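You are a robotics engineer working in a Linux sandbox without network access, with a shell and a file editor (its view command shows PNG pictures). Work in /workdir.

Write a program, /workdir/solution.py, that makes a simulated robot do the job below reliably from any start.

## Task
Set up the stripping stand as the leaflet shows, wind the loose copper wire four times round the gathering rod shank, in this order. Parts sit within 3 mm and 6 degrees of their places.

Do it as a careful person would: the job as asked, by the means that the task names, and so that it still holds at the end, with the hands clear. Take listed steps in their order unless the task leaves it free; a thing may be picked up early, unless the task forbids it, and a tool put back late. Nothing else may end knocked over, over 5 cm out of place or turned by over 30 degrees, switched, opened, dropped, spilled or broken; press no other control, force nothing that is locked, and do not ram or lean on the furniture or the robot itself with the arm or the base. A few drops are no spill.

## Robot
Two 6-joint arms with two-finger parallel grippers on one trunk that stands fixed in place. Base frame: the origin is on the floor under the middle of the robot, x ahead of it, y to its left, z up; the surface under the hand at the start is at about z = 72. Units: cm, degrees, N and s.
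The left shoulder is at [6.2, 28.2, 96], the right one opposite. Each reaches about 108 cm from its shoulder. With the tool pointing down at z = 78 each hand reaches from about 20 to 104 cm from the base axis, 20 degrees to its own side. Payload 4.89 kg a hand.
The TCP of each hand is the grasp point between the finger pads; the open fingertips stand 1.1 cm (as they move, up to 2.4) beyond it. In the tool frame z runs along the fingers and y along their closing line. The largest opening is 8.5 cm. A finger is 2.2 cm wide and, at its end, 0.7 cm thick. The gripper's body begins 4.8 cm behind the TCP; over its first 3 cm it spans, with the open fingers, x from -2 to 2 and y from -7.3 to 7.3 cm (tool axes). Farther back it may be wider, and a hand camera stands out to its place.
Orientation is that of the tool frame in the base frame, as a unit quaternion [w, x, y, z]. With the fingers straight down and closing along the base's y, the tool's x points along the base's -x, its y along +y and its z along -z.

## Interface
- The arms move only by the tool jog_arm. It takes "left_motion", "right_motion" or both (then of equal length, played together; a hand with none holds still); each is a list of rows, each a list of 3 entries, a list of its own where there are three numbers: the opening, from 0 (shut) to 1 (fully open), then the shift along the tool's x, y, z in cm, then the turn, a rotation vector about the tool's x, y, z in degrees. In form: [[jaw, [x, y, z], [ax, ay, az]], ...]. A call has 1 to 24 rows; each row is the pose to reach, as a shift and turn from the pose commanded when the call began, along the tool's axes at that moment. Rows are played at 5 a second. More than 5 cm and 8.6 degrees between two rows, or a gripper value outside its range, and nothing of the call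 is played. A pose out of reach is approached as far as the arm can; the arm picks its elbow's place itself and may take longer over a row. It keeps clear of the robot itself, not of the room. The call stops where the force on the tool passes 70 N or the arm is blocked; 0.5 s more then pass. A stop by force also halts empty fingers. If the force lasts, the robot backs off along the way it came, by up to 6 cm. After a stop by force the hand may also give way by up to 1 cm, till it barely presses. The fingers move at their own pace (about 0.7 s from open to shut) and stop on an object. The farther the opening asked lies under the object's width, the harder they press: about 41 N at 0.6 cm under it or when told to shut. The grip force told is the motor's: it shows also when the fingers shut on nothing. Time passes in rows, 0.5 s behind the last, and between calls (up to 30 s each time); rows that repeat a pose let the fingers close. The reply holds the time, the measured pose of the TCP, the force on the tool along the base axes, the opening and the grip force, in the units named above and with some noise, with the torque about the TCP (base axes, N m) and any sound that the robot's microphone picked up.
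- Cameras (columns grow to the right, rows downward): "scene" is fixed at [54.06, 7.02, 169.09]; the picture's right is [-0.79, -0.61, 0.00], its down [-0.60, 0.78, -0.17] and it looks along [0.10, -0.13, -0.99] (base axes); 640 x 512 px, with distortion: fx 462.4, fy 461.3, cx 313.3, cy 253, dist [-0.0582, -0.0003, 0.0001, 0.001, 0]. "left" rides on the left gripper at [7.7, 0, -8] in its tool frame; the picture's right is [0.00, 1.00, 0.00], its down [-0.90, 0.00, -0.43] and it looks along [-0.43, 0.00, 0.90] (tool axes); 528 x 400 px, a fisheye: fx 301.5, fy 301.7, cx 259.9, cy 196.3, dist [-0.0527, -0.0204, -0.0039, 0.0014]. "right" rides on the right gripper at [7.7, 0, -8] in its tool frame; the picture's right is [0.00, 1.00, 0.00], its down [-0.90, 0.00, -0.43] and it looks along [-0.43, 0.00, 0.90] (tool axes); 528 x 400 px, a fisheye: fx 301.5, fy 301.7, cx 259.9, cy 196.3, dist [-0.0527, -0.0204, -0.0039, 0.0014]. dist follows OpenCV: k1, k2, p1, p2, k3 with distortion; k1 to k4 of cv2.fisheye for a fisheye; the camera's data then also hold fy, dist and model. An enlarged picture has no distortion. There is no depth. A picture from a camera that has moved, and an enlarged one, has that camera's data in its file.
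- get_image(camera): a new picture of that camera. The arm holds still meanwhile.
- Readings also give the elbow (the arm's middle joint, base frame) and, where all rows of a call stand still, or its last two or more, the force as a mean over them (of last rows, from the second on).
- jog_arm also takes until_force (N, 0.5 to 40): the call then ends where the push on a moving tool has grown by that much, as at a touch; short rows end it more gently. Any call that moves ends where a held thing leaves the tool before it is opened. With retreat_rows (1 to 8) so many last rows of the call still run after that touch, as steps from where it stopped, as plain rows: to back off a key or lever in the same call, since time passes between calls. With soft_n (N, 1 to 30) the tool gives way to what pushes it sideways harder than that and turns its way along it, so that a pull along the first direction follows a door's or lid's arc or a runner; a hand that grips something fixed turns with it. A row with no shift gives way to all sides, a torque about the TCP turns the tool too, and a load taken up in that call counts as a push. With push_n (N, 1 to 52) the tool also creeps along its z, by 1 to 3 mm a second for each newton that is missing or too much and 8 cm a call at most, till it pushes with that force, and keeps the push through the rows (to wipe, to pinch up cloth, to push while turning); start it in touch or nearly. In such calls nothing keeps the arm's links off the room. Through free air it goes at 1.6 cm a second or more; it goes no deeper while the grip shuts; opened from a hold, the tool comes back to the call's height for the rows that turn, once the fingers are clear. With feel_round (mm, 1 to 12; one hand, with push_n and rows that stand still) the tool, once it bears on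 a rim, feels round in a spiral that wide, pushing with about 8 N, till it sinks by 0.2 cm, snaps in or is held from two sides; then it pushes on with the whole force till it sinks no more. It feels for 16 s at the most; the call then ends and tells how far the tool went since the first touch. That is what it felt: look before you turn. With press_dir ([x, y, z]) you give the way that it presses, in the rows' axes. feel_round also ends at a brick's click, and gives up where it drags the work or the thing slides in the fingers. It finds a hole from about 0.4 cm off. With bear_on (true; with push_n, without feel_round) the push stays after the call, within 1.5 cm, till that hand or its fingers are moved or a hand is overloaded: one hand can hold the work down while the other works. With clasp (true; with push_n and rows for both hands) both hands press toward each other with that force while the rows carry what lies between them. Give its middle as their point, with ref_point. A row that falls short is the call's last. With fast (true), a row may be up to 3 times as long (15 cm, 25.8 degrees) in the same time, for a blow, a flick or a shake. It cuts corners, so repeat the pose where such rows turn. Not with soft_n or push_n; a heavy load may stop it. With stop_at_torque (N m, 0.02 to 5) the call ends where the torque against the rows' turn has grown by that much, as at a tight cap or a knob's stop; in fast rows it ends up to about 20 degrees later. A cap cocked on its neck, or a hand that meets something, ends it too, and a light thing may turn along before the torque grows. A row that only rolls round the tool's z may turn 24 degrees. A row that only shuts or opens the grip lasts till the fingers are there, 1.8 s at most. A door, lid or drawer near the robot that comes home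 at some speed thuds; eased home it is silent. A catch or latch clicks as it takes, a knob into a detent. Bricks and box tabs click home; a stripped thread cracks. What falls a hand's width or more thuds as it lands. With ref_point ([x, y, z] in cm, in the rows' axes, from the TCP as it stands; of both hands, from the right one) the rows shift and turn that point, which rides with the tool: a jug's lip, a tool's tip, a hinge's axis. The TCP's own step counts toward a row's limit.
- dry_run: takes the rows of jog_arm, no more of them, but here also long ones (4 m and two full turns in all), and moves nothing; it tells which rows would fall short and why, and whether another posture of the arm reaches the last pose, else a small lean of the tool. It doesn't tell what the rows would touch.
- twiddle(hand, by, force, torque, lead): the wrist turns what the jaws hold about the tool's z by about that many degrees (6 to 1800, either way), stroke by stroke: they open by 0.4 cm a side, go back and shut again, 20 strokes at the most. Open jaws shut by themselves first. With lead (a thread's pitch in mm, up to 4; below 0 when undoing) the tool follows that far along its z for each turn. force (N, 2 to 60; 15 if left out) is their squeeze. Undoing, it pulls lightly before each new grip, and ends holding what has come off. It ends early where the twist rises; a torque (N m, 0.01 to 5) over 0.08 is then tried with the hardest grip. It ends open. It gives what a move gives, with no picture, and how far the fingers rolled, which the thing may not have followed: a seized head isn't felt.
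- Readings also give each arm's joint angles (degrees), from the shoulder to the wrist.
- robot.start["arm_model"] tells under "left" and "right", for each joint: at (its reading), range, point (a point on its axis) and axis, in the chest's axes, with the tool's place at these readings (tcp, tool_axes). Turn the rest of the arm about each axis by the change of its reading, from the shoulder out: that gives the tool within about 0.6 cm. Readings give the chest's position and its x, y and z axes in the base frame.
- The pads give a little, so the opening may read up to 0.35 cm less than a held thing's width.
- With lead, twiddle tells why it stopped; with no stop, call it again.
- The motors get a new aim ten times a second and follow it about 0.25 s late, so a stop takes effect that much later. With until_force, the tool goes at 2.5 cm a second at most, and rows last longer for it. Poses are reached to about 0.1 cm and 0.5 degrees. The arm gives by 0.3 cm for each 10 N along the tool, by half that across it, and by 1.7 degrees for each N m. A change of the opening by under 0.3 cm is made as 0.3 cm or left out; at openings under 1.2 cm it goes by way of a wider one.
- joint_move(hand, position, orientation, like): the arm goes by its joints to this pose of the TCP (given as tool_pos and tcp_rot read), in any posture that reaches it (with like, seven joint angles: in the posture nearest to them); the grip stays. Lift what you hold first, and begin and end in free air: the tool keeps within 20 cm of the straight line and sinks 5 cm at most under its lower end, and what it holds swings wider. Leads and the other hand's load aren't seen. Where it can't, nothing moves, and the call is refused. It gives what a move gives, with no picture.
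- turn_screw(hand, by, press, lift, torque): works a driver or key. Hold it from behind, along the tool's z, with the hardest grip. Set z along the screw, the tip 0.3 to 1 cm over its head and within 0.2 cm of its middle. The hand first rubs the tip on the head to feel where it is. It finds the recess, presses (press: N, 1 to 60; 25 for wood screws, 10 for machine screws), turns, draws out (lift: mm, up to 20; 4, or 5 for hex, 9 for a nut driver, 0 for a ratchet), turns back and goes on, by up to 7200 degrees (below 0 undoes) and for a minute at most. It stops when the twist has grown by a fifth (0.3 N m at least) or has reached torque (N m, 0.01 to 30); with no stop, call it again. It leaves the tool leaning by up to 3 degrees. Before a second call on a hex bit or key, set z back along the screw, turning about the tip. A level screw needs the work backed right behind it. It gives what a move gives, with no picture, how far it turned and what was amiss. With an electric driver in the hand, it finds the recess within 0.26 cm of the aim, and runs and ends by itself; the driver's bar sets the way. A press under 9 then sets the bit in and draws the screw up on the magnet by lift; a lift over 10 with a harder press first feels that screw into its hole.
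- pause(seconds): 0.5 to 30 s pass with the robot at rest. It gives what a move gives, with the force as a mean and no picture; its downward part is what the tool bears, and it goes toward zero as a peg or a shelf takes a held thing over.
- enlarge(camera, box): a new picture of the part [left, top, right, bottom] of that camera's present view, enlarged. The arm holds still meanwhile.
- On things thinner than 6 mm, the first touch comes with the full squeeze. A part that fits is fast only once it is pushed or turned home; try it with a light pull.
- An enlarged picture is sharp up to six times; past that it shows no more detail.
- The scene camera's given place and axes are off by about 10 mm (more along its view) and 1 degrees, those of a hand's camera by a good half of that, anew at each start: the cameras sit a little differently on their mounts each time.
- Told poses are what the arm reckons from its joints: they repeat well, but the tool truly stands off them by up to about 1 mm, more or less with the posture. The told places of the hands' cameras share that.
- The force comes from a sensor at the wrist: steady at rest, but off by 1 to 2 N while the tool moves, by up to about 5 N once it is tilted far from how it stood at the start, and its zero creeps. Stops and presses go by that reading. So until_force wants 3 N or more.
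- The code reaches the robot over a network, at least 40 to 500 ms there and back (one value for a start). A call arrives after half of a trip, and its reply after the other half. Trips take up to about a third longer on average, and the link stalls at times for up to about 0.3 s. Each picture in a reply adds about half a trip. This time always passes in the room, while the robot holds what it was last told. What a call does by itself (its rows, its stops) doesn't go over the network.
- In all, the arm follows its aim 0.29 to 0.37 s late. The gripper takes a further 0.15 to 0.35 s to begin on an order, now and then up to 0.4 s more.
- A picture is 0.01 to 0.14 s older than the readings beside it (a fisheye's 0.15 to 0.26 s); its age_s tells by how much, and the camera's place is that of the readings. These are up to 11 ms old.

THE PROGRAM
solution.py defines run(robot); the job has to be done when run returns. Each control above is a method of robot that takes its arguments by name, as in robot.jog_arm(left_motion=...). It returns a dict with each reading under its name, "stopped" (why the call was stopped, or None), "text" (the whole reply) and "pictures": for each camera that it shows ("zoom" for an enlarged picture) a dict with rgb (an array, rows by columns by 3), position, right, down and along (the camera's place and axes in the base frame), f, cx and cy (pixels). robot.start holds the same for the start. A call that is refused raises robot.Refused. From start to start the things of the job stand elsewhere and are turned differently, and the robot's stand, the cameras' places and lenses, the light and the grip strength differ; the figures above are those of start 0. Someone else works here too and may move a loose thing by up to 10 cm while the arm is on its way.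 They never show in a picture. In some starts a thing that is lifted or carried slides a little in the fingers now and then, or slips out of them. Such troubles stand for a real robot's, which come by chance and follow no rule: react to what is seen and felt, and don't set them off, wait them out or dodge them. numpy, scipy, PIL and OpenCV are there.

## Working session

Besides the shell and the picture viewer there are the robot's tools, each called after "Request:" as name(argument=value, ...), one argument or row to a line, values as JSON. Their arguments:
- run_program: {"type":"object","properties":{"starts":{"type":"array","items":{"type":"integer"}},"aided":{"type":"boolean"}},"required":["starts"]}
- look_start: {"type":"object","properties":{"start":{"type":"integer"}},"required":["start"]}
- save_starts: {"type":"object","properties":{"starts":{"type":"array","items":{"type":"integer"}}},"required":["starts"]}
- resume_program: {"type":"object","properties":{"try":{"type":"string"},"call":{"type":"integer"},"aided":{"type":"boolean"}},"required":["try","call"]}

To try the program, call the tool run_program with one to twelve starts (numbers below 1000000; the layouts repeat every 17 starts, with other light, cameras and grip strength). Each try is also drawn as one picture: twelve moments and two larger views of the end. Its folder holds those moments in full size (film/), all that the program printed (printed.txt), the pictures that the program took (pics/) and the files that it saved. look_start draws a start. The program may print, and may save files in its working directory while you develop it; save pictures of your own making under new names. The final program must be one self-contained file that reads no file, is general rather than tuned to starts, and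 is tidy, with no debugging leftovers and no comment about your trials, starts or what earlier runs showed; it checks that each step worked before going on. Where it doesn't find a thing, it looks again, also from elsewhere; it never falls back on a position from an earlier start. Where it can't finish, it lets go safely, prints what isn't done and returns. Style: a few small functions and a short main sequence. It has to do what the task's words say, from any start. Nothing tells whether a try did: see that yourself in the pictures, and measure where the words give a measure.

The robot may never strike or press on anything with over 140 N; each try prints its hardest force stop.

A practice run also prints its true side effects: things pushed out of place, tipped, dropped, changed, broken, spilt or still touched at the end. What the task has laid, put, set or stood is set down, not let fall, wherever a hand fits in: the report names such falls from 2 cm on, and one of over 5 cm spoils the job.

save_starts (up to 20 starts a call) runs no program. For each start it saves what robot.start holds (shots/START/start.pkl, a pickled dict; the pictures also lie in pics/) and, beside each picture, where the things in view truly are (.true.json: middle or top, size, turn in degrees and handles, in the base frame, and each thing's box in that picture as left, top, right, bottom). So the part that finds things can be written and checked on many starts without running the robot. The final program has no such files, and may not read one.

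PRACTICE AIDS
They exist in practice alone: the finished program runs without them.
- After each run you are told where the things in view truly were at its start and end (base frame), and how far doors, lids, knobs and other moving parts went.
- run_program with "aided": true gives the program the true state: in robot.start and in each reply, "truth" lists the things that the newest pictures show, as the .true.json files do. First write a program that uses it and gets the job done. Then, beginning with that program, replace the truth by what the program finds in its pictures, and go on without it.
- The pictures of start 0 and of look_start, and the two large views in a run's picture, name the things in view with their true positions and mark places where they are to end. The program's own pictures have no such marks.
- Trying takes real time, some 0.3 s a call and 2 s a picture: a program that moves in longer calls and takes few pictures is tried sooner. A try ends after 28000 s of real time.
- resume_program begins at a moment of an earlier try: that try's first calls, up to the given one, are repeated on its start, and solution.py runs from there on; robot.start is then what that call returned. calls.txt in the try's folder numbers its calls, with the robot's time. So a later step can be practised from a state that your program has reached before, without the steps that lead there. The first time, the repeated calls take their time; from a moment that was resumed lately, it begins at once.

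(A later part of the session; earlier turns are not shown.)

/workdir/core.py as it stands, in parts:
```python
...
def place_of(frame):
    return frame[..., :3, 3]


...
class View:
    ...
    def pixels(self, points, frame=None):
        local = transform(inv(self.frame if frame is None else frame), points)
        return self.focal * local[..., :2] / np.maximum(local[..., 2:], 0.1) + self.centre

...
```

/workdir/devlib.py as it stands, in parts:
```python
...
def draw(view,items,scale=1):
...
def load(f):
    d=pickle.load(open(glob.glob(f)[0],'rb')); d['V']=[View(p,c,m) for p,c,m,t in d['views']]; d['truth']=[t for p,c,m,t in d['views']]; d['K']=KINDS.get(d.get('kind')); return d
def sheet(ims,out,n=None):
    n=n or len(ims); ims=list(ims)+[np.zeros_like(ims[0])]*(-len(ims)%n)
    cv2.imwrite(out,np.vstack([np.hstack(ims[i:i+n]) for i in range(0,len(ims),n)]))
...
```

View /workdir/tmp/a.png

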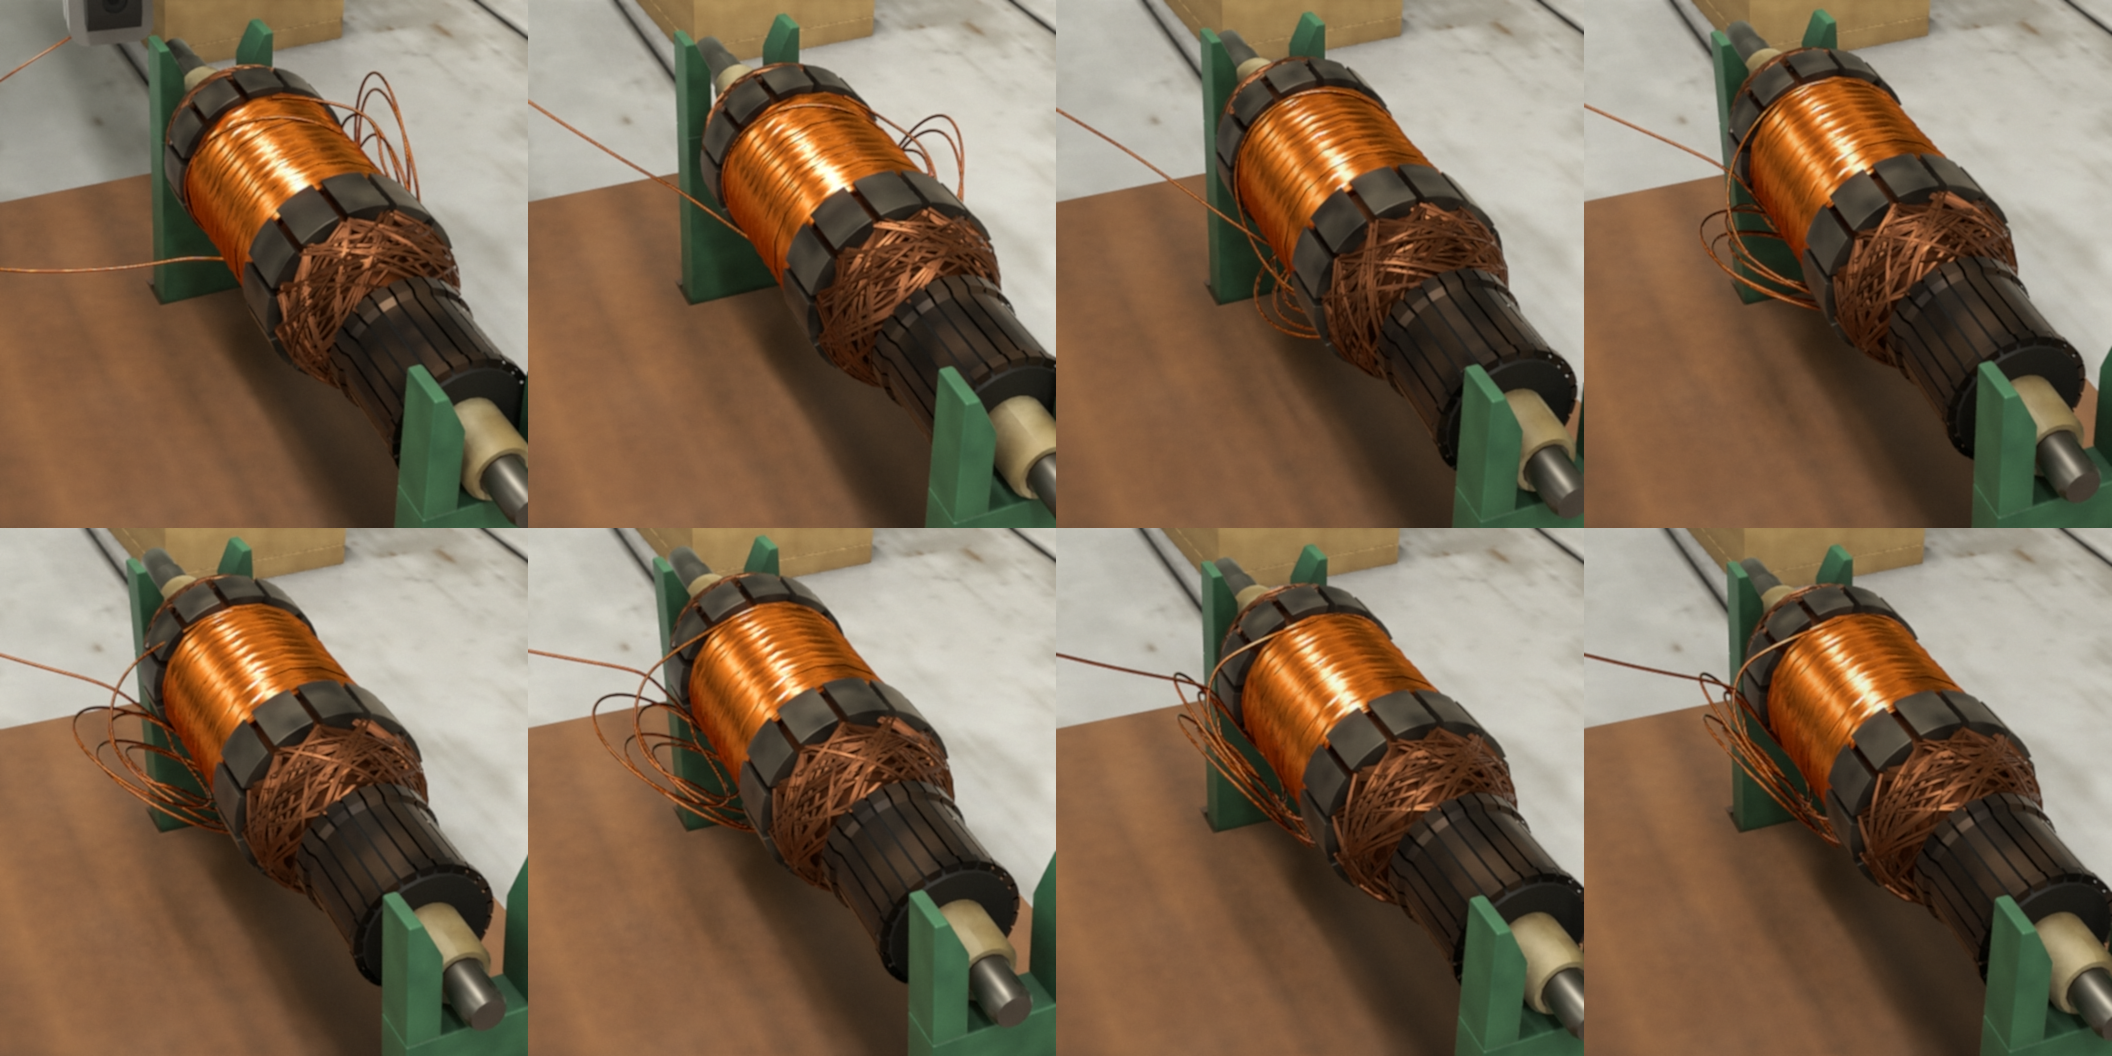

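```bash
cd /workdir; ls runs/012_start23 runs/014_start28 | tr '\n' ' '; python3 - <<'E'
from devlib import *
ims=[]
for s in (23,28):
    fs=sorted(glob.glob(f'runs/026_start{s}/f*.pkl')); L=[]
    for f in fs:
        d=pickle.load(open(f,'rb'))
        if d.get('kind')=='armature' and len(d['views'])<=2: L.append(f)
    print(L)
    for f in L[:2]:
        d=load(f)
        for v in d['V']:
            u=v.pixels(place_of(d['T'])[None])[0]; k=6.5*v.focal/norm(place_of(d['T']-v.frame))
            ims.append(cv2.resize(cv2.getRectSubPix(draw(v,[]),(int(2*k),int(2*k)),tuple(float(x) for x in u)),(520,520),interpolation=cv2.INTER_CUBIC))
sheet(ims,'tmp/a.png',3)
E
```

```text
runs/012_start23: arm.pkl arm.png calls.txt film film.png leaf.pkl leaf.png oleft.pkl oleft.png oright.pkl oright.png os.pkl os.png pics printed.txt scene.pkl scene.png solution.py  runs/014_start28: arm.pkl arm.png calls.txt film film.png leaf.pkl leaf.png oleft.pkl oleft.png oright.pkl oright.png os.pkl os.png pics printed.txt scene.pkl scene.png solution.py ['runs/026_start23/f022_search.pkl', 'runs/026_start23/f023_refine.pkl', 'runs/026_start23/f024_refine.pkl', 'runs/026_start23/f025_refine.pkl', 'runs/026_start23/f026_refine.pkl']
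['runs/026_start28/f020_search.pkl', 'runs/026_start28/f021_refine.pkl', 'runs/026_start28/f022_refine.pkl', 'runs/026_start28/f023_refine.pkl', 'runs/026_start28/f024_refine.pkl']
```

View /workdir/tmp/a.png

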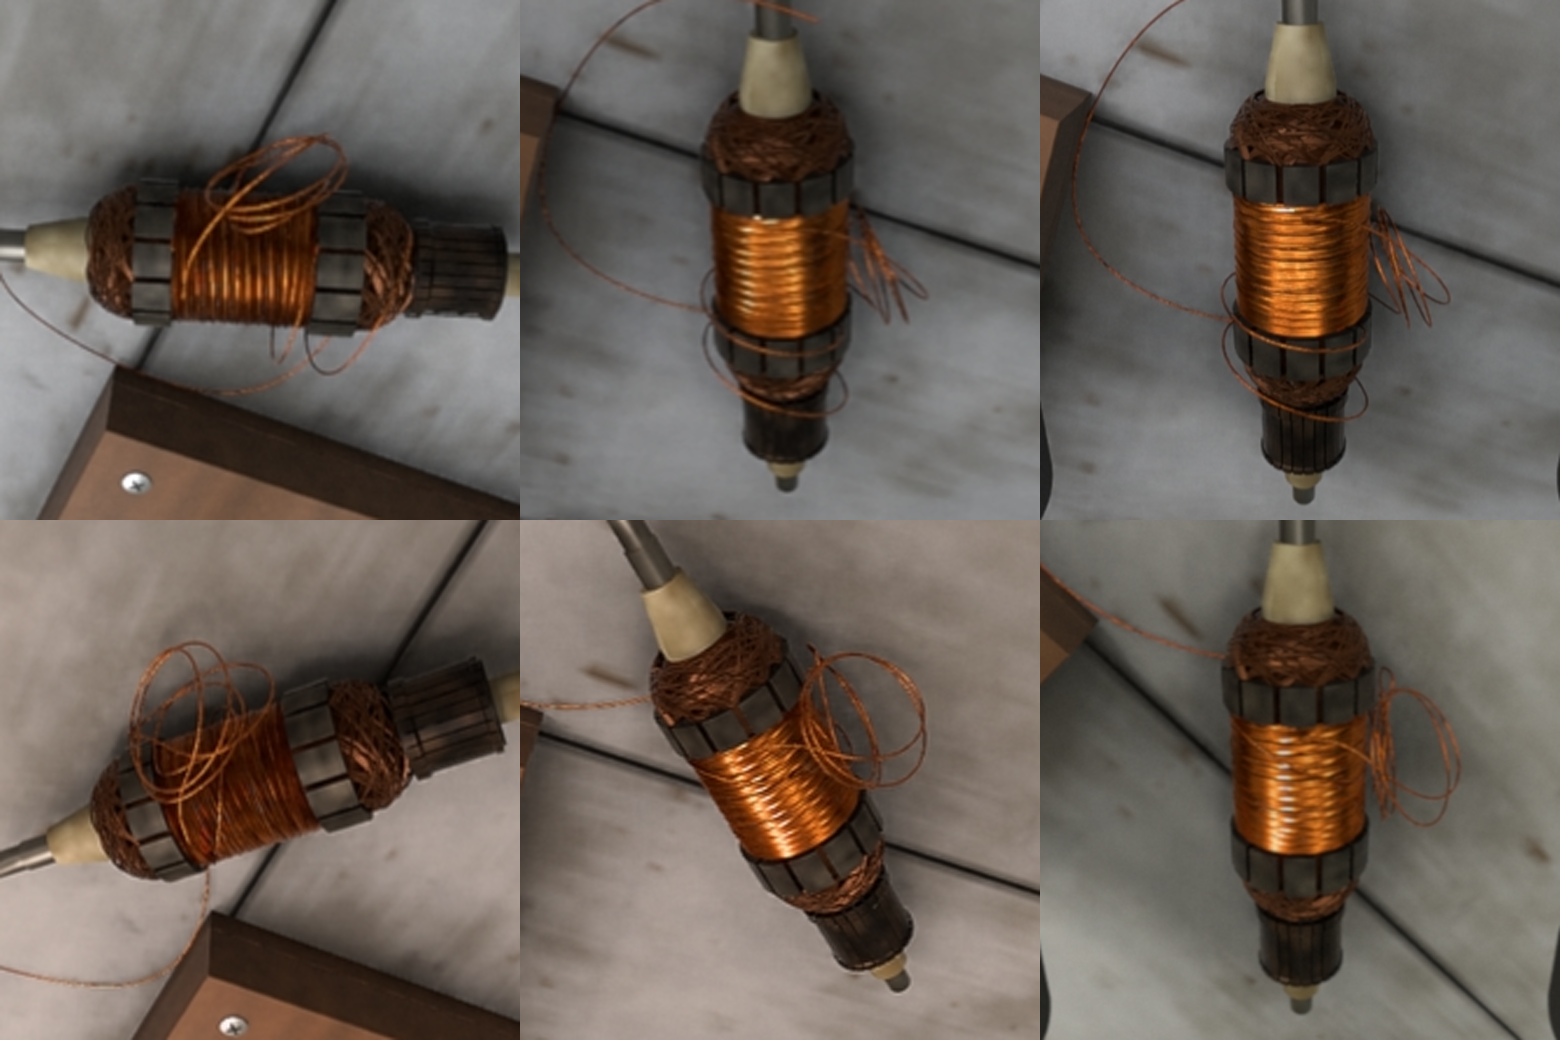

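```bash
cd /workdir && cat build.sh devw.sh && cat src/p1.py src/p3.py
```

```text
#!/bin/sh
# build.sh [extra files...]: main.py from the parts, solution.py with the harness
cd /workdir; cat src/p[1-9].py > main.py; cp main.py core.py; cat main.py "$@" > solution.py; python3 -c "import ast;ast.parse(open('solution.py').read())"; wc -l main.py
#!/bin/sh
# devw.sh snippet.py run_glob : embeds every state of the matching runs; here(robot) restores the one that fits the resumed time
cd /workdir; python3 - "$2" > tmp/state.py <<'P'
import sys,glob,pickle,re
S=[]
for d in glob.glob(sys.argv[1]):
    for f in glob.glob(d+'/state_*.pkl'):
        n=int(re.findall(r'(\d+)\.pkl',f)[0])
        if n>100:
            t=[l for l in open(d+'/log.txt') if l.startswith(f'[{n}|')][-1].split(']')[0].split('|')[1]
            S.append((float(t),pickle.load(open(f,'rb')),f))
print('STATES = pickle.loads(%r)' % pickle.dumps(S))
print('''def here(robot):
    bench = restore(robot, STATES[0][1]); t = robot.start['time_s']
    s = min(STATES, key=lambda s: abs(s[0] + 1 - t)); print(s[2], s[0], t)
    return restore(robot, s[1])''')
P
./build.sh harness.py tmp/state.py "$1"
"""Sets up the stripping stand and winds the armature's loose wire round the gathering rod.

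Lengths are in cm and angles in degrees. A pose is a 4x4 matrix, in the base frame unless
said otherwise. A thing's own frame lies in its middle, with z along its upright or its axle.
"""
import contextlib
import functools
import itertools

import cv2
import numpy as np
from numpy.linalg import inv, norm
from scipy.optimize import least_squares
from scipy.sparse.csgraph import dijkstra
from scipy.spatial.transform import Rotation

TABLE = 72.0
X, Y, Z = np.eye(3)
RANDOM = np.random.default_rng(0)


class Trouble(Exception):
    """A step did not work out."""


# ---------------------------------------------------------------- geometry

def pose(place=(0, 0, 0), turn=(0, 0, 0)):
    """The pose, or the poses, with this place and this rotation vector."""
    place, turn = np.broadcast_arrays(np.asarray(place, float), np.asarray(turn, float))
    frame = np.zeros(place.shape[:-1] + (4, 4))
    axes = Rotation.from_rotvec(np.radians(turn).reshape(-1, 3)).as_matrix()
    frame[..., :3, :3] = axes.reshape(place.shape + (3,))
    frame[..., :3, 3], frame[..., 3, 3] = place, 1
    return frame


def turned(axis, angle):
    return pose(turn=np.multiply.outer(angle, axis))


def raised(frame, height):
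    return pose(np.multiply.outer(height, Z)) @ frame


def place_of(frame):
    return frame[..., :3, 3]


def turn_of(frame):
    return Rotation.from_matrix(frame[..., :3, :3]).as_rotvec(degrees=True)


def transform(frame, points):
    return points @ frame[..., :3, :3].swapaxes(-1, -2) + frame[..., None, :3, 3]


def unit(vectors):
    return vectors / (norm(vectors, axis=-1, keepdims=True) + 1e-9)


def heading(angle):
    return np.stack([np.cos(np.radians(angle)), np.sin(np.radians(angle)), 0 * angle], -1)


def bearing(vectors):
    return np.degrees(np.arctan2(vectors[..., 1], vectors[..., 0]))


def wrapped(angle):
    return (angle + 180) % 360 - 180


def grid(*ticks):
    return np.stack(np.meshgrid(*ticks, indexing="ij"), -1).reshape(-1, len(ticks))


def filled(frame, half, step=1.0):
    """Points that fill a box."""
    return transform(frame, grid(*[np.linspace(-h, h, int(2 * h / step) + 2) for h in half]))


def gaps(points, boxes):
    """How far each point is from the nearest of the boxes, each a pose and half sizes."""
    nearest = np.full(points.shape[:-1], 99.0)
    for frame, half in boxes:
        beyond = np.abs(transform(inv(frame), points)) - half
        nearest = np.minimum(nearest, norm(np.maximum(beyond, 0), axis=-1) + np.minimum(beyond.max(-1), 0))
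    return nearest


def clearance(points, boxes):
    return gaps(points, boxes).min()


# ---------------------------------------------------------------- the things

WHOLE = (-99, 99)  # a span of z that takes in all of a thing


class Kind:
    """A sort of thing: its size, samples of its outline, and how it shows in a picture.

    tint weighs the step in log colour across the outline, and any_tint the step's size.
    rests lists the heights, tilts and rolls at which it may stand or lie, the usual one first.
    marks are pairs of points that differ by a tint. A round thing has a profile of (z, radius),
    and may have bands of (z, radius, tint) where its colour changes along the axle.
    standing is the span of z that shows while its foot is in a socket. grip is the z at which
    it is taken, and slack how much wider than the thing the fingers open for that.
    """

    def __init__(self, name, half, tint, rests, marks=(), profile=None, bands=(),
                 any_tint=0.0, grip=0.0, slack=1.1):
        self.name, self.half, self.rests, self.any_tint = name, np.array(half), rests, any_tint
        self.tint, self.marks, self.grip, self.slack = np.array(tint), np.array(marks), grip, slack
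        self.bands = np.array([np.hstack(band) for band in bands])
        self.standing = (2.1 - half[2], 99) if name in ("fork", "rod") else WHOLE
        core = self.half if profile is None else [profile[0][1]] * 2 + [half[2]]
        edges = []
        for axis, size in zip((X, Y, Z), core):
            if axis[2] and profile is not None:
                edges += [[*axis, *axis * z, 0, 0, 0, radius] for z, radius in profile]
            else:
                spread = np.linspace(-0.75, 0.75, int(np.clip(1.7 * size, 2, 7))) * size
                edges += [[*axis, *axis * at, *core, 0] for at in spread]
        edges = np.concatenate([edges, np.multiply(edges, [-1] * 3 + [1] * 7)])
        self.axis, self.base, self.core, self.radius = np.split(edges, [3, 6, 9], axis=1)


BRIGHT, RED, GREEN, YELLOW = np.array([(0.5, 0.5, 0.5), (2.5, 0, -2.5), (-3.5, 3.5, 0), (1, 3, -4)])
BOARD = Kind("board", (8, 11, 1.4), RED, [(1.4, 0, 0)],
             marks=[[(x, y + 2, 1.4), (x, y, 1.4), BRIGHT]
                    for x, y in ((3.5, 5.85), (3.5, -5.85), (-5, 1))])
FORK_BLOCK = Kind("fork block", (5, 3, 1.1), YELLOW, [(1.1, 0, 0)])
ROD_BLOCK = Kind("rod block", (3.5, 3.5, 1.4), YELLOW, [(1.4, 0, 0)])
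FORK = Kind("fork", (1.3, 0.4, 4.2), GREEN,
            [(5.2, 0, 0), (4.2, 0, 0), (0.4, 90, 90), (3.2, 90, 90), (1.3, 90, 0), (4.1, 90, 0),
             (2.0, 70, 90), (2.0, 110, 90)],
            marks=[[(x, 0, z), (0, 0, z), GREEN] for x in (-1, 1) for z in (3.0, 3.7)], grip=1.5)
ROD = Kind("rod", (0.5, 0.5, 7.75), (-2, -0.5, 0.5),
           [(8.55, 0, 0), (0.5, 90, 0), (3.3, 90, 0), (2.2, 77, 0)],
           profile=[(z, 0.5) for z in np.linspace(-7.2, 7.2, 13)], grip=4.2)
ARMATURE = Kind("armature", (1.8, 1.8, 7.75), (-0.1, -0.3, -0.3),
                [(1.8, 90, 0), (4.6, 90, 0), (7.6, 90, 0), (3.4, 75, 0), (3.4, 105, 0)],
                profile=[(-7.4, 0.35), (-6.9, 0.35), (-6.2, 0.4), (-5.4, 0.55), (-4.6, 0.72),
                         (-3.8, 1.25), (-3.3, 1.55), (-2.6, 1.75), (-1.5, 1.65), (0.3, 1.65),
                         (1.8, 1.75), (2.7, 1.6), (3.2, 1.4), (4.2, 1.15), (5.0, 1.1), (5.7, 1.15),
                         (6.4, 0.53), (6.8, 0.53), (7.4, 0.33)],
                marks=[[-0.6 * Z, 4.7 * Z, RED], [-5.1 * Z, 5.1 * Z, BRIGHT], [-5.1 * Z, -3.7 * Z, BRIGHT]],
                bands=[(-5.75, 0.45, YELLOW), (-4.2, 0.8, -BRIGHT), (-3.03, 1.7, -RED), (-2.11, 1.7, RED),
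                       (1.21, 1.7, -RED), (2.41, 1.7, RED), (6.07, 0.55, BRIGHT), (7.04, 0.45, -YELLOW)],
                any_tint=0.8, slack=2.0)

# Places in the board's frame; its x points from the rod's hole toward the forks.
SCREWS = grid((-6.5, 6.5), (-9.5, 9.5), (1.48,))
FORK_SEATS = pose([(3.5, 5.85, 3.6), (3.5, -5.85, 3.6)])
ROD_SEAT = pose((-5, 1, 7.15))
ARMATURE_SEAT = pose((3.5, 0.6, 6.2), 90 * X) @ turned(Z, -90)


# ---------------------------------------------------------------- the hands

DOWN = np.diag([-1.0, 1.0, -1.0, 1.0])
CAMERA = pose((7.7, 0, -8)) @ turned(Y, -25.46) @ turned(Z, 90)
TABLE_BOX = (pose((70, 0, TABLE - 20)), (90, 150, 20))


def tool(place, yaw=0.0, lean=(0, 0, 0)):
    """A tool that points down, is turned by yaw and then leans by a rotation vector."""
    return pose(place, lean) @ turned(Z, yaw) @ DOWN


def fingertip(opening):
    """How far the fingertips stand beyond the TCP."""
    return 2.4 - 1.3 * (opening / 8.5) ** 2.6


def hand_boxes(frame, opening):
    tip, pad = fingertip(opening), opening / 2
    parts = [((0, 0, -6.3), (2, 3.75, 1.5)), ((0, 0, -11.5), (3.6, 4.2, 3.7)),
             ((0, 0, -21), (4.8, 4.8, 6)), ((8.2, 0, -9.6), (2, 1.8, 2.2)), ((5, 0, -12), (2.5, 1, 1))]
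    for side in (-1, 1):
        parts += [((0, side * (pad + 0.35), tip - 0.3), (1.1, 0.35, 0.3)),
                  ((0, side * (pad + 0.7), tip - 2.3), (1.1, 0.7, 1.7)),
                  ((0, side * (pad + 1.9), tip - 5), (1.7, 1.9, 1)),
                  ((0, side * (pad / 4 + 4.6), tip - 8), (1.7, 1.7, 2))]
    return [(frame @ pose(middle), half) for middle, half in parts]


@functools.cache
def hand_points(opening):
    return np.concatenate([filled(frame, half, 0.5 * min(half) + 0.5)
                           for frame, half in hand_boxes(pose(), opening)])


class Hand:
    """One arm with its gripper and camera."""

    def __init__(self, robot, name, readings):
        self.robot, self.name, self.readings = robot, name, readings
        self.side = 1 if name == "left" else -1
        self.shoulder = np.array([6, 42 * self.side, 96])
        self.jaw, self.mount = self.opening, pose()

    @property
    def pose(self):
        frame = pose(self.readings[self.name + "_tool_pos"])
        frame[:3, :3] = Rotation.from_quat(np.roll(self.readings[self.name + "_tcp_rot"], -1)).as_matrix()
        return frame

    @property
    def opening(self):
        return self.readings[self.name + "_opening"]

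    def posture(self, frame):
        """The arm's stretch, the swing and the roll of its wrist, and the tool's yaw and lean."""
        along = frame[..., :3, 2]
        wrist = place_of(frame) - 24.23 * along - self.shoulder
        offset = np.arcsin(12.75 / np.maximum(norm(wrist[..., :2], axis=-1), 13))
        azimuth = bearing(wrist) + self.side * np.degrees(offset)
        ahead, beside = heading(azimuth), heading(azimuth + 90)
        forearm = wrist - 10 * unit(np.cross(along, beside))
        lean = unit(np.cross(along, Z)) * np.degrees(np.arccos(np.clip(-along[..., 2:], -1, 1)))
        roll = wrapped(bearing(-(pose(turn=-lean) @ frame)[..., :3, 0]) - azimuth)
        stretch = np.hypot((forearm * ahead).sum(-1), forearm[..., 2])
        return stretch, (along * beside).sum(-1), roll, azimuth + roll, lean

    def effort(self, frame, spare=1.0):
        """How awkward a pose is for this arm; endless where it is too near the arm's limits."""
        stretch, swing, roll, _, lean = self.posture(frame)
        lean, across = norm(lean, axis=-1), np.maximum(-self.side * frame[..., 1, 3], 0)
        room = np.min([stretch - 27, (80.4 - stretch) / 1.2, (0.95 - abs(swing)) / 0.07,
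                       (168 - abs(roll)) / 10, (71 - lean) / 8], 0)
        return np.where(room > spare, (lean / 20) ** 2 + (roll / 110) ** 2 + (across / 18) ** 2, np.inf)

    def within_reach(self, frame, pivot=0.0):
        """The pose, leaning outward about a point on the tool's z as far as the reach needs."""
        point = pose(place_of(frame) + pivot * frame[:3, 2])
        axis = unit(np.cross(place_of(frame) - self.shoulder, Z))
        for angle in range(45):
            leaning = point @ turned(axis, angle) @ inv(point) @ frame
            if self.posture(leaning)[0] < 80.5:
                break
        return leaning

    def between(self, *stations, step=4.0):
        """Poses on straight ways between the stations, along which the wrist stays in its range."""
        way = []
        for start, end in zip(stations, stations[1:]):
            (*_, yaw0, lean0), (*_, yaw1, lean1) = self.posture(start), self.posture(end)
            count = max(norm(place_of(end - start)) / step, (abs(yaw1 - yaw0) + norm(lean1 - lean0)) / 6.5)
            ends = np.r_[place_of(start), yaw0, lean0], np.r_[place_of(end), yaw1, lean1]
            way += [self.within_reach(tool(at[:3], at[3], at[4:]))
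                    for at in np.linspace(*ends, int(count) + 2)[1:]]
        return way

    def play(self, poses, **options):
        """Moves through the poses; tells whether the arm stopped on the way."""
        while len(poses):
            shifts = inv(self.pose) @ np.array(poses[:22])
            rows = [[min(self.jaw / 8.5, 1), place_of(s).tolist(), turn_of(s).tolist()] for s in shifts]
            try:
                self.readings.update(self.robot.jog_arm(**{self.name + "_motion": rows}, **options))
            except self.robot.Refused as refusal:
                raise Trouble(f"the {self.name} arm did not get there ({refusal})")
            if self.readings["stopped"]:
                return True
            poses = poses[22:]
        return False

    def move(self, *stations, step=4.0):
        """Moves through free air by way of the stations, and comes to rest."""
        way = self.between(self.pose, *stations, step=step)
        if self.play(way + way[-1:]) or norm(place_of(self.pose - way[-1])) > 1.5:
            raise Trouble(f"the {self.name} arm was stopped on its way")

    def feel(self, *stations, force=5, step=0.3):
        """Moves gently until something is touched; tells how far short of the end it stopped."""
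        self.play(self.between(self.pose, *stations, step=step), until_force=force)
        return norm(place_of(self.pose - stations[-1]))

    def grip(self, opening):
        self.jaw = opening
        self.play([self.pose])
        return self.opening

    def travel(self, goal, boxes, load=np.zeros((0, 3)), floor=0.0, step=4.0, jaw=None):
        """Goes up, across and down to the goal, as low as the boxes and the floor allow."""
        self.jaw = self.jaw if jaw is None else jaw
        start, body = self.pose, np.concatenate([hand_points(self.jaw), load])
        lowest = max(start[2, 3], goal[2, 3], floor)
        for height in np.arange(lowest, lowest + 30, 2):
            top = [self.within_reach(raised(end, height - end[2, 3])) for end in (start, goal)]
            if all(clearance(transform(at, body), boxes) > 2 for at in self.between(*top)):
                return self.move(*top, goal, step=step)
        raise Trouble(f"the {self.name} hand has no free way")

    def look(self, target, size):
        """An enlarged picture that shows size cm to all sides of the target."""
        local = transform(inv(self.pose @ CAMERA), np.array([target]))[0]
        pixel = (260, 196) + 301 * unit(local[:2]) * np.arccos(unit(local)[2])
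        reach = np.clip(301 * np.arctan(size / norm(local)), 30, 196)
        pixel = np.clip(pixel, reach, (527 - reach, 399 - reach))
        box = [int(edge) for edge in np.r_[pixel - reach, pixel + reach]]
        picture = self.robot.enlarge(camera=self.name, box=box)["pictures"]["zoom"]
        return View(picture, self.name, self.mount)

    def vantage(self, target, azimuth, pitch, distance, boxes):
        """A free pose from which the camera sees the target from about this direction.

        The first box only keeps the hand out; the others also block the sight.
        """
        options, body = grid(range(-90, 91, 15), (0, 8, 16, 24), range(0, 25, 3)), hand_points(8.5)
        for turn, steeper, farther in sorted(options, key=lambda o: abs(o) @ (0.5, 0.6, 1)):
            frame = tool(target, azimuth + turn + 180) @ turned(Y, pitch + steeper - 72)
            back = (distance + farther) * (CAMERA @ turned(X, 7.5))[:3, 2]
            frame = frame @ pose(-place_of(CAMERA) - back)
            sight = np.linspace(target, place_of(frame @ CAMERA), 30)[7:]
            if (self.effort(frame) < np.inf and clearance(transform(frame, body), boxes) > 3
                    and clearance(sight, boxes[1:]) > 0.5):
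                return frame
        raise Trouble(f"the {self.name} camera has no free place to look from")
```

```bash
cd /workdir && cat src/p4.py
```

```text
# ---------------------------------------------------------------- the bench

class Thing:
    """A thing on the bench. A part has a seat; once it is to be moved, it also has an aim,
    a hold (the tool's pose in its own frame) and its width between the fingers."""

    def __init__(self, kind, frame=None, seat=None):
        self.kind, self.pose, self.seat, self.seated = kind, frame, seat, False
        self.aim, self.hold, self.width = None, None, None

    @property
    def offset(self):
        return norm(place_of(self.pose - self.seat)[:2])


class Bench:
    """The two hands, and what is known of the things in front of them."""

    def __init__(self, robot):
        readings = dict(robot.start)
        self.hands = [Hand(robot, name, readings) for name in ("left", "right")]
        self.board, self.blocks, self.parts = None, [], []
        self.surveys, self.sweep = 0, 0.0

    def other(self, hand):
        return self.hands[hand is self.hands[0]]

    def boxes(self, but=None):
        if not self.blocks:
            return [(pose((80, 0, TABLE)), (40, 60, 17))]
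        things = [Thing(BOARD, self.board), *self.blocks, *self.parts]
        return [TABLE_BOX] + [(thing.pose, thing.kind.half) for thing in things
                              if thing is not but and thing.pose is not None]

    def park(self, *hands):
        for hand in hands or self.hands:
            home = tool((50, 36 * hand.side, 104), -20 * hand.side)
            if norm(place_of(hand.pose - home)) > 1:
                hand.travel(home, self.boxes())

    def views(self, hand, target, size, directions, distance=28):
        """Pictures of the target from each (azimuth, pitch), as mirrored to this hand's side."""
        self.park(self.other(hand))
        views = []
        for azimuth, pitch in directions:
            hand.travel(hand.vantage(target, azimuth * hand.side, pitch, distance, self.boxes()),
                        self.boxes(), jaw=8.5)
            views.append(hand.look(target, size))
        return views

    def overview(self):
        """Wide pictures of the whole table, from other places each time."""
        self.surveys += 1
        shift = 20 * np.sin(2.0 * (self.surveys - 1))
        return [view for hand in self.hands for y, direction in ((20, (140, 62)), (-2, (175, 70)))
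                for view in self.views(hand, np.array([80 - abs(shift) / 2, y * hand.side, 74]), 32,
                                       [np.add(direction, (shift, 0))], 52)]


def find_board(bench):
    """Finds the board, measures it and the cameras' mounts by its screws, and lists the parts."""
    wide = bench.overview()
    board, score = search(BOARD, wide)
    if score < 0.3:
        raise Trouble("the board was not found")
    close = [view for hand in bench.hands[::-1]
             for view in bench.views(hand, place_of(board), 15, [(230, 66), (160, 52), (90, 62)], 30)]
    board, mounts = calibrate(close, board)
    twins = board @ turned(Z, [0, 180])
    bench.board = board = twins[np.argmax(sum(match(BOARD, twins, view, 0.2) for view in close))]
    for eye in bench.hands:
        eye.mount = mounts[eye.name]
    for view in wide:
        view.mount = mounts[view.camera]
    seats = zip((FORK, FORK, ROD, ARMATURE), (*FORK_SEATS, ROD_SEAT, ARMATURE_SEAT))
    bench.parts = [Thing(kind, None, board @ seat) for kind, seat in seats]
    survey(bench, wide)


def occupied(bench, part):
    """The boxes in which the middle of this part cannot lie."""
    return [(bench.board, BOARD.half + 0.2)] + [
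        (other.pose, other.kind.half + 1.5 * (other.kind is part.kind)) for other in bench.parts
        if other is not part and other.pose is not None]


def survey(bench, views):
    """Notes where the blocks and the parts that are not yet seated are."""
    bench.blocks = [Thing(kind, search(kind, views)[0]) for kind in (FORK_BLOCK, ROD_BLOCK)]
    homes = {FORK: bench.blocks[0].pose @ pose([(2.5, 0, 4.1), (-2.5, 0, 4.1)], 90 * Z),
             ROD: [bench.blocks[1].pose @ pose(7.15 * Z)], ARMATURE: []}
    loose = [part for part in bench.parts if not part.seated]
    for part in loose:
        part.pose = None
    for part in loose:
        found, score = search(part.kind, views, hints=[*homes[part.kind], part.seat],
                              taken=occupied(bench, part))
        part.pose = found if score > 0.25 else None


def locate(bench, part):
    """Measures a loose part from close by."""
    if part.pose is None:
        raise Trouble(f"the {part.kind.name} was not found")
    target = place_of(part.pose)
    hand = bench.hands[int(target[1] < bench.board[1, 3])]
    views = bench.views(hand, target, 13, [(115, 55), (200, 58)])
    found, score = search(part.kind, views, target, 4, [part.pose], occupied(bench, part))
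    if score < 0.4:
        raise Trouble(f"the {part.kind.name} is not where it was seen")
    part.pose = found


# ---------------------------------------------------------------- seating the parts

HOVER = 4.4  # how high over its seat a part is lined up
CREEP = 0.22  # how far off its seat a part may be left
SLACK_ROLL = -12  # of the armature, so that its wire does not pull the rod over
ALL_ROUND = [(180, 82), (130, 62), (75, 66), (205, 50)]


def holds(part):
    """Tool poses in a part's frame that grip it, with their widths and how unwelcome each is."""
    kind = part.kind
    rolls = range(0, 360, 90 if kind is FORK else 15)
    tilts = range(60 * (kind is ARMATURE), 121, 6)
    depths = (1.4,) if kind is ARMATURE else (1.6, 0.8, 0.3, 0, -0.2, -0.4, -0.6)
    roll, tilt, flip, depth = grid(rolls, tilts, (0, 180), depths).T
    width = 2 * kind.half[(roll % 180 == 0).astype(int)]
    grip = kind.half[2] if kind is ROD and part.seated else kind.grip  # over the coil
    frames = pose(grip * Z) @ turned(Z, roll) @ turned(Y, tilt) @ DOWN @ turned(Z, flip)
    by_edges = width > 2 * kind.half[1]
    return frames @ raised(pose(), depth - fingertip(width)), width, 3 * (depths[0] - depth) + 4 * by_edges


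def twins(part):
    """The turns after which a part fits its aim as well, and how unwelcome each is."""
    rolls = {FORK: [0, 180], ROD: range(0, 360, 10), ARMATURE: range(-60, 61, 4)}[part.kind]
    rolls = np.array([0] if part.seated else rolls)
    return turned(Z, rolls), (rolls / 15) ** 2 * (part.kind is ARMATURE)


def fits(bench, part, frame, margin):
    """Whether the hand, open for the part or shut on it, can come down to the pose."""
    wide = transform(raised(frame, [0, 2.5, 5]), hand_points(part.width + part.kind.slack))
    shut = transform(frame, hand_points(part.width))
    return all(clearance(body, bench.boxes(but=part)) > margin for body in (shut, wide))


def placing(bench, hand, part, spare=0.0):
    """The easiest free tool pose that has the held part at its aim, if there is one."""
    turns, price = twins(part)
    frames = part.aim @ turns @ part.hold
    efforts = hand.effort(frames, spare) + price
    for i in np.argsort(efforts)[:min(12, np.isfinite(efforts).sum())]:
        if fits(bench, part, frames[i], 0.1 + 0.5 * spare):
            return frames[i]
    return None


def plan(bench, part, aim):
    """Chooses the hold and the hand, if any, with which the part is best brought to the aim."""
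    frames, widths, drawback = holds(part)
    turns, price = twins(part)
    part.aim, options = aim, []
    for hand in bench.hands:
        placings = (hand.effort((aim @ turns)[:, None] @ frames).T + price).min(1)
        for lying in part.pose @ turned(X, [0, 180] if part.kind is ROD else [0]):
            efforts = hand.effort(lying @ frames) + placings + drawback
            options += [(efforts[i], hand, lying, frames[i], widths[i])
                        for i in np.flatnonzero(np.isfinite(efforts))]
    for _, hand, part.pose, part.hold, part.width in sorted(options, key=lambda option: option[0]):
        if fits(bench, part, part.pose @ part.hold, 0.1) and placing(bench, hand, part, 1) is not None:
            return hand
    return None


def post_watcher(bench, hand, part):
    """Brings the other hand, clear of this arm's work, to where it sees the seat from the side."""
    watcher, target = bench.other(hand), place_of(part.seat) + 2 * Z
    own = bearing(place_of(hand.pose @ CAMERA) - target)
    azimuth = max(watcher.side * np.array([85, 110, 135]), key=lambda a: abs(heading(a - own)[1]))
    arm = pose(place_of(part.seat) + (0, 40 * hand.side, 0)), (80, 49, 80)
    boxes = [arm] + bench.boxes(but=part) + hand_boxes(hand.pose, 5)
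    watcher.travel(watcher.vantage(target, azimuth, 40, 32, boxes), bench.boxes(but=part), jaw=8.5)


def take(bench, hand, part):
    """Looks once more from above the part, then grips it."""
    hand.travel(raised(part.pose @ part.hold, 7), bench.boxes(), jaw=8.5)
    view = hand.look(place_of(part.pose), 9)
    if refine(part.kind, part.pose, [view], (0.1, 0.1, 0.05, 1, 1, 1))[1][0] < 0.3:
        raise Trouble(f"the {part.kind.name} has been moved")
    hand.grip(part.width + part.kind.slack)
    if hand.feel(part.pose @ part.hold, force=8, step=0.5) > 0.4:
        raise Trouble(f"something is in the way of the {part.kind.name}")
    hand.grip(max(part.width - 1.2, 0))
    check_grip(hand, part)


def in_grip(hand, part):
    return -0.55 < hand.opening - part.width < 0.4


def check_grip(hand, part):
    if not in_grip(hand, part):
        raise Trouble(f"the {part.kind.name} is not in the fingers")


def measure_hold(bench, hand, part):
    """Measures the hold with both cameras; the part may have slid or swung in the grip."""
    guess = hand.pose @ inv(part.hold)
    views = [register(eye.look(place_of(guess) - 2 * Z, 12), bench.board) for eye in bench.hands]
    span = WHOLE if part.kind is ARMATURE else (-99, -0.5)
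    found = [refine(part.kind, guess, views, spread, hand.pose, span)
             for spread in ((0.2, 0.1, 0.4, 0, 2, 0), (0.6, 0.1, 1.2, 0, 18, 0))]
    held, scores = max(found, key=lambda fit: fit[1].sum())
    if scores.mean() < 0.25:
        raise Trouble(f"the {part.kind.name} was not seen in the hand")
    part.hold = inv(held) @ hand.pose


def hover(part, goal):
    """Where a part is measured before it goes down; the rod stands aside from its dark hole."""
    return pose((goal[:3, 0] + goal[:3, 1]) * (1.8, 1.8, 0) * (part.kind is ROD) + HOVER * Z) @ goal


def carry(bench, hand, part, goal):
    """The armature goes high, so that its loose wire passes over the rod."""
    hand.move(raised(hand.pose, 3), step=1)
    hand.travel(goal, bench.boxes(but=part), filled(inv(part.hold), part.kind.half),
                floor=(TABLE + 22) * (part.kind is ARMATURE), step=2.5)


def lower(bench, hand, part, goal):
    """Lowers the part to the goal, and feels for the socket if it lands on the rim."""
    past_fork = pose(0.2 * bench.board[:3, 1] * (part.kind is ARMATURE))
    hand.move(past_fork @ raised(goal, HOVER - 1), step=1.5)
    hand.feel(past_fork @ raised(goal, 0.5), goal, raised(goal, -1.2))
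    if hand.pose[2, 3] > goal[2, 3] + 1.4 and goal[2, 2] < -0.9 and part.kind is not ARMATURE:
        hand.play([hand.pose], push_n=8, feel_round=3, press_dir=(-hand.pose[2, :3]).tolist())
    check_grip(hand, part)
    return -0.9 < hand.pose[2, 3] - goal[2, 3] < 0.45


def insert(bench, hand, part):
    """Carries the held part over its seat, lines it up by eye, and lowers it until it sits."""
    goal = placing(bench, hand, part)
    carry(bench, hand, part, hover(part, goal))
    post_watcher(bench, hand, part)
    for attempt in range(8):
        check_grip(hand, part)
        measure_hold(bench, hand, part)
        aimed, goal = goal, placing(bench, hand, part)
        if goal is None:
            raise Trouble(f"the {part.kind.name} has swung too far in the grip")
        aside = pose(0.12 * heading(137.5 * attempt) * (attempt > 1))
        lined_up = norm(place_of(goal - aimed)) < 0.7 and norm(turn_of(inv(aimed) @ goal)) < 5
        if lined_up and lower(bench, hand, part, aside @ goal):
            return
        hand.move(raised(hand.pose, max(goal[2, 3] + HOVER - hand.pose[2, 3], 0)), hover(part, goal), step=1.5)
    raise Trouble(f"the {part.kind.name} did not go into its seat")


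def reseat(bench, hand, part):
    """Lifts a seated part a little, so that the forks stand up again, and sets it back true."""
    goal = placing(bench, hand, part)
    hand.move(raised(hand.pose, 0.8), raised(goal, 0.8), step=0.3)
    hand.feel(raised(goal, -0.5))


def set_down(bench, hand, part, goal=None):
    """Sets the held part down at its aim or with the tool at the goal, else on what is under it."""
    goal = placing(bench, hand, part) if goal is None else goal
    with contextlib.suppress(Trouble):
        bench.park(bench.other(hand))
        carry(bench, hand, part, hand.within_reach(raised(goal, HOVER)))
    if in_grip(hand, part):
        hand.feel(raised(hand.pose, TABLE - hand.pose[2, 3]), force=8, step=0.5)


def release(hand, part):
    hand.grip(part.width + part.kind.slack)
    hand.move(hand.within_reach(raised(hand.pose, 7)), step=2)


def bring(bench, hand, part, deliver):
    """Takes the part and delivers it to its aim. If that fails, the part is put back."""
    bench.park(bench.other(hand))
    try:
        take(bench, hand, part)
        deliver(bench, hand, part)
    except Trouble:
        if in_grip(hand, part):
            set_down(bench, hand, part, part.pose @ part.hold)
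        raise
    finally:
        release(hand, part)


def drag(bench, part):
    """Presses shut fingers on a lying part, and draws it away from what it lies against."""
    def room(shift):
        scraping = min(clearance(body + shift / 3, boxes), clearance(body + shift, boxes), 0)
        return min(clearance(body + shift, boxes), 4) + 3 * scraping - 0.2 * shift[0]

    boxes, body = bench.boxes(but=part)[1:], filled(raised(part.pose, 0.2), part.kind.half)
    shift = max(7 * heading(np.arange(0, 360, 15)), key=room)
    hand = bench.hands[int(part.pose[1, 3] < bench.board[1, 3])]
    top = place_of(part.pose) + (abs(part.pose[2, :2]) @ part.kind.half[:2] + fingertip(0)) * Z
    frames = [hand.within_reach(tool(top + aside * shift, yaw), fingertip(0))
              for aside in (0, 0.07, 0.14) for yaw in range(-90, 91, 15)]
    frame = max(frames, key=lambda at: min(clearance(transform(at, hand_points(0)), boxes), 0.1))
    bench.park(bench.other(hand))
    hand.travel(raised(frame, 4), bench.boxes(), jaw=0)
    hand.feel(raised(frame, -1.5), force=4)
    hand.play(hand.between(hand.pose, pose(shift) @ hand.pose, step=0.4), push_n=6)
    hand.move(hand.within_reach(raised(hand.pose, 7)), step=2)


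def rearrange(bench, part):
    """Gets a part that lies awkwardly to a free spot beside the board, its top toward the robot."""
    spots = transform(bench.board, grid((-9, -6, -3), np.r_[-29:-17:2, 19:31:2], [0]))
    spot = spots[gaps(spots, bench.boxes(but=part)[1:]).argmax()] + part.kind.half[0] * Z
    axle = part.pose[:3, 2]
    level = turned(Y, np.degrees(np.arcsin(axle[2]))) @ turned(Z, -bearing(axle))
    level = level @ pose(-place_of(part.pose)) @ part.pose
    for yaw in (180, 225, 135, 270, 90):
        hand = plan(bench, part, pose(spot, yaw * Z) @ level)
        if hand:
            return bring(bench, hand, part, set_down)
    drag(bench, part)


def inspect(bench, parts, directions, middle=(-2, 1.5, 5)):
    """Measures parts at their seats, and notes whether they sit there; gives back the views."""
    views = [register(view, bench.board) for hand in bench.hands
             for view in bench.views(hand, place_of(bench.board @ pose(middle)), 13, directions)]
    for part in parts:
        found, scores = refine(part.kind, part.seat, views, (0.3, 0.3, 0.3, 3, 3, 3), span=part.kind.standing)
        offset = place_of(found - part.seat)
        part.seated = scores.mean() > 0.3 and norm(offset[:2]) < 0.8 and abs(offset[2]) < 0.5
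        part.pose = found if part.seated else part.pose
    return views


def seat(bench, part):
    """Takes a part from wherever it is and sets it into its seat."""
    locate(bench, part)
    hand = plan(bench, part, part.seat)
    if hand is None:
        rearrange(bench, part)
        raise Trouble(f"the {part.kind.name} lay awkwardly and had to be moved first")
    bring(bench, hand, part, insert)
    part.pose = part.seat
    inspect(bench, [part], [(135, 50)])
    if not part.seated:
        raise Trouble(f"the {part.kind.name} does not sit in its seat")


def true_up(bench):
    """Looks at the stand from all round and corrects what has crept; gives back the last views."""
    *forks, rod, armature = bench.parts
    for _ in range(4):
        views = inspect(bench, bench.parts, ALL_ROUND)
        if not all(part.seated for part in bench.parts):
            raise Trouble("a part has left its seat")
        crept = [part for part in (armature, *forks, rod) if part.offset > CREEP]
        if not crept:
            break
        part, slack = (rod, 0) if crept[0] is rod else (armature, SLACK_ROLL)
        hand = plan(bench, part, part.seat @ turned(Z, slack))
        if hand is None:
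            raise Trouble(f"there is no room to take the {part.kind.name}")
        bring(bench, hand, part, reseat)
    return views
```

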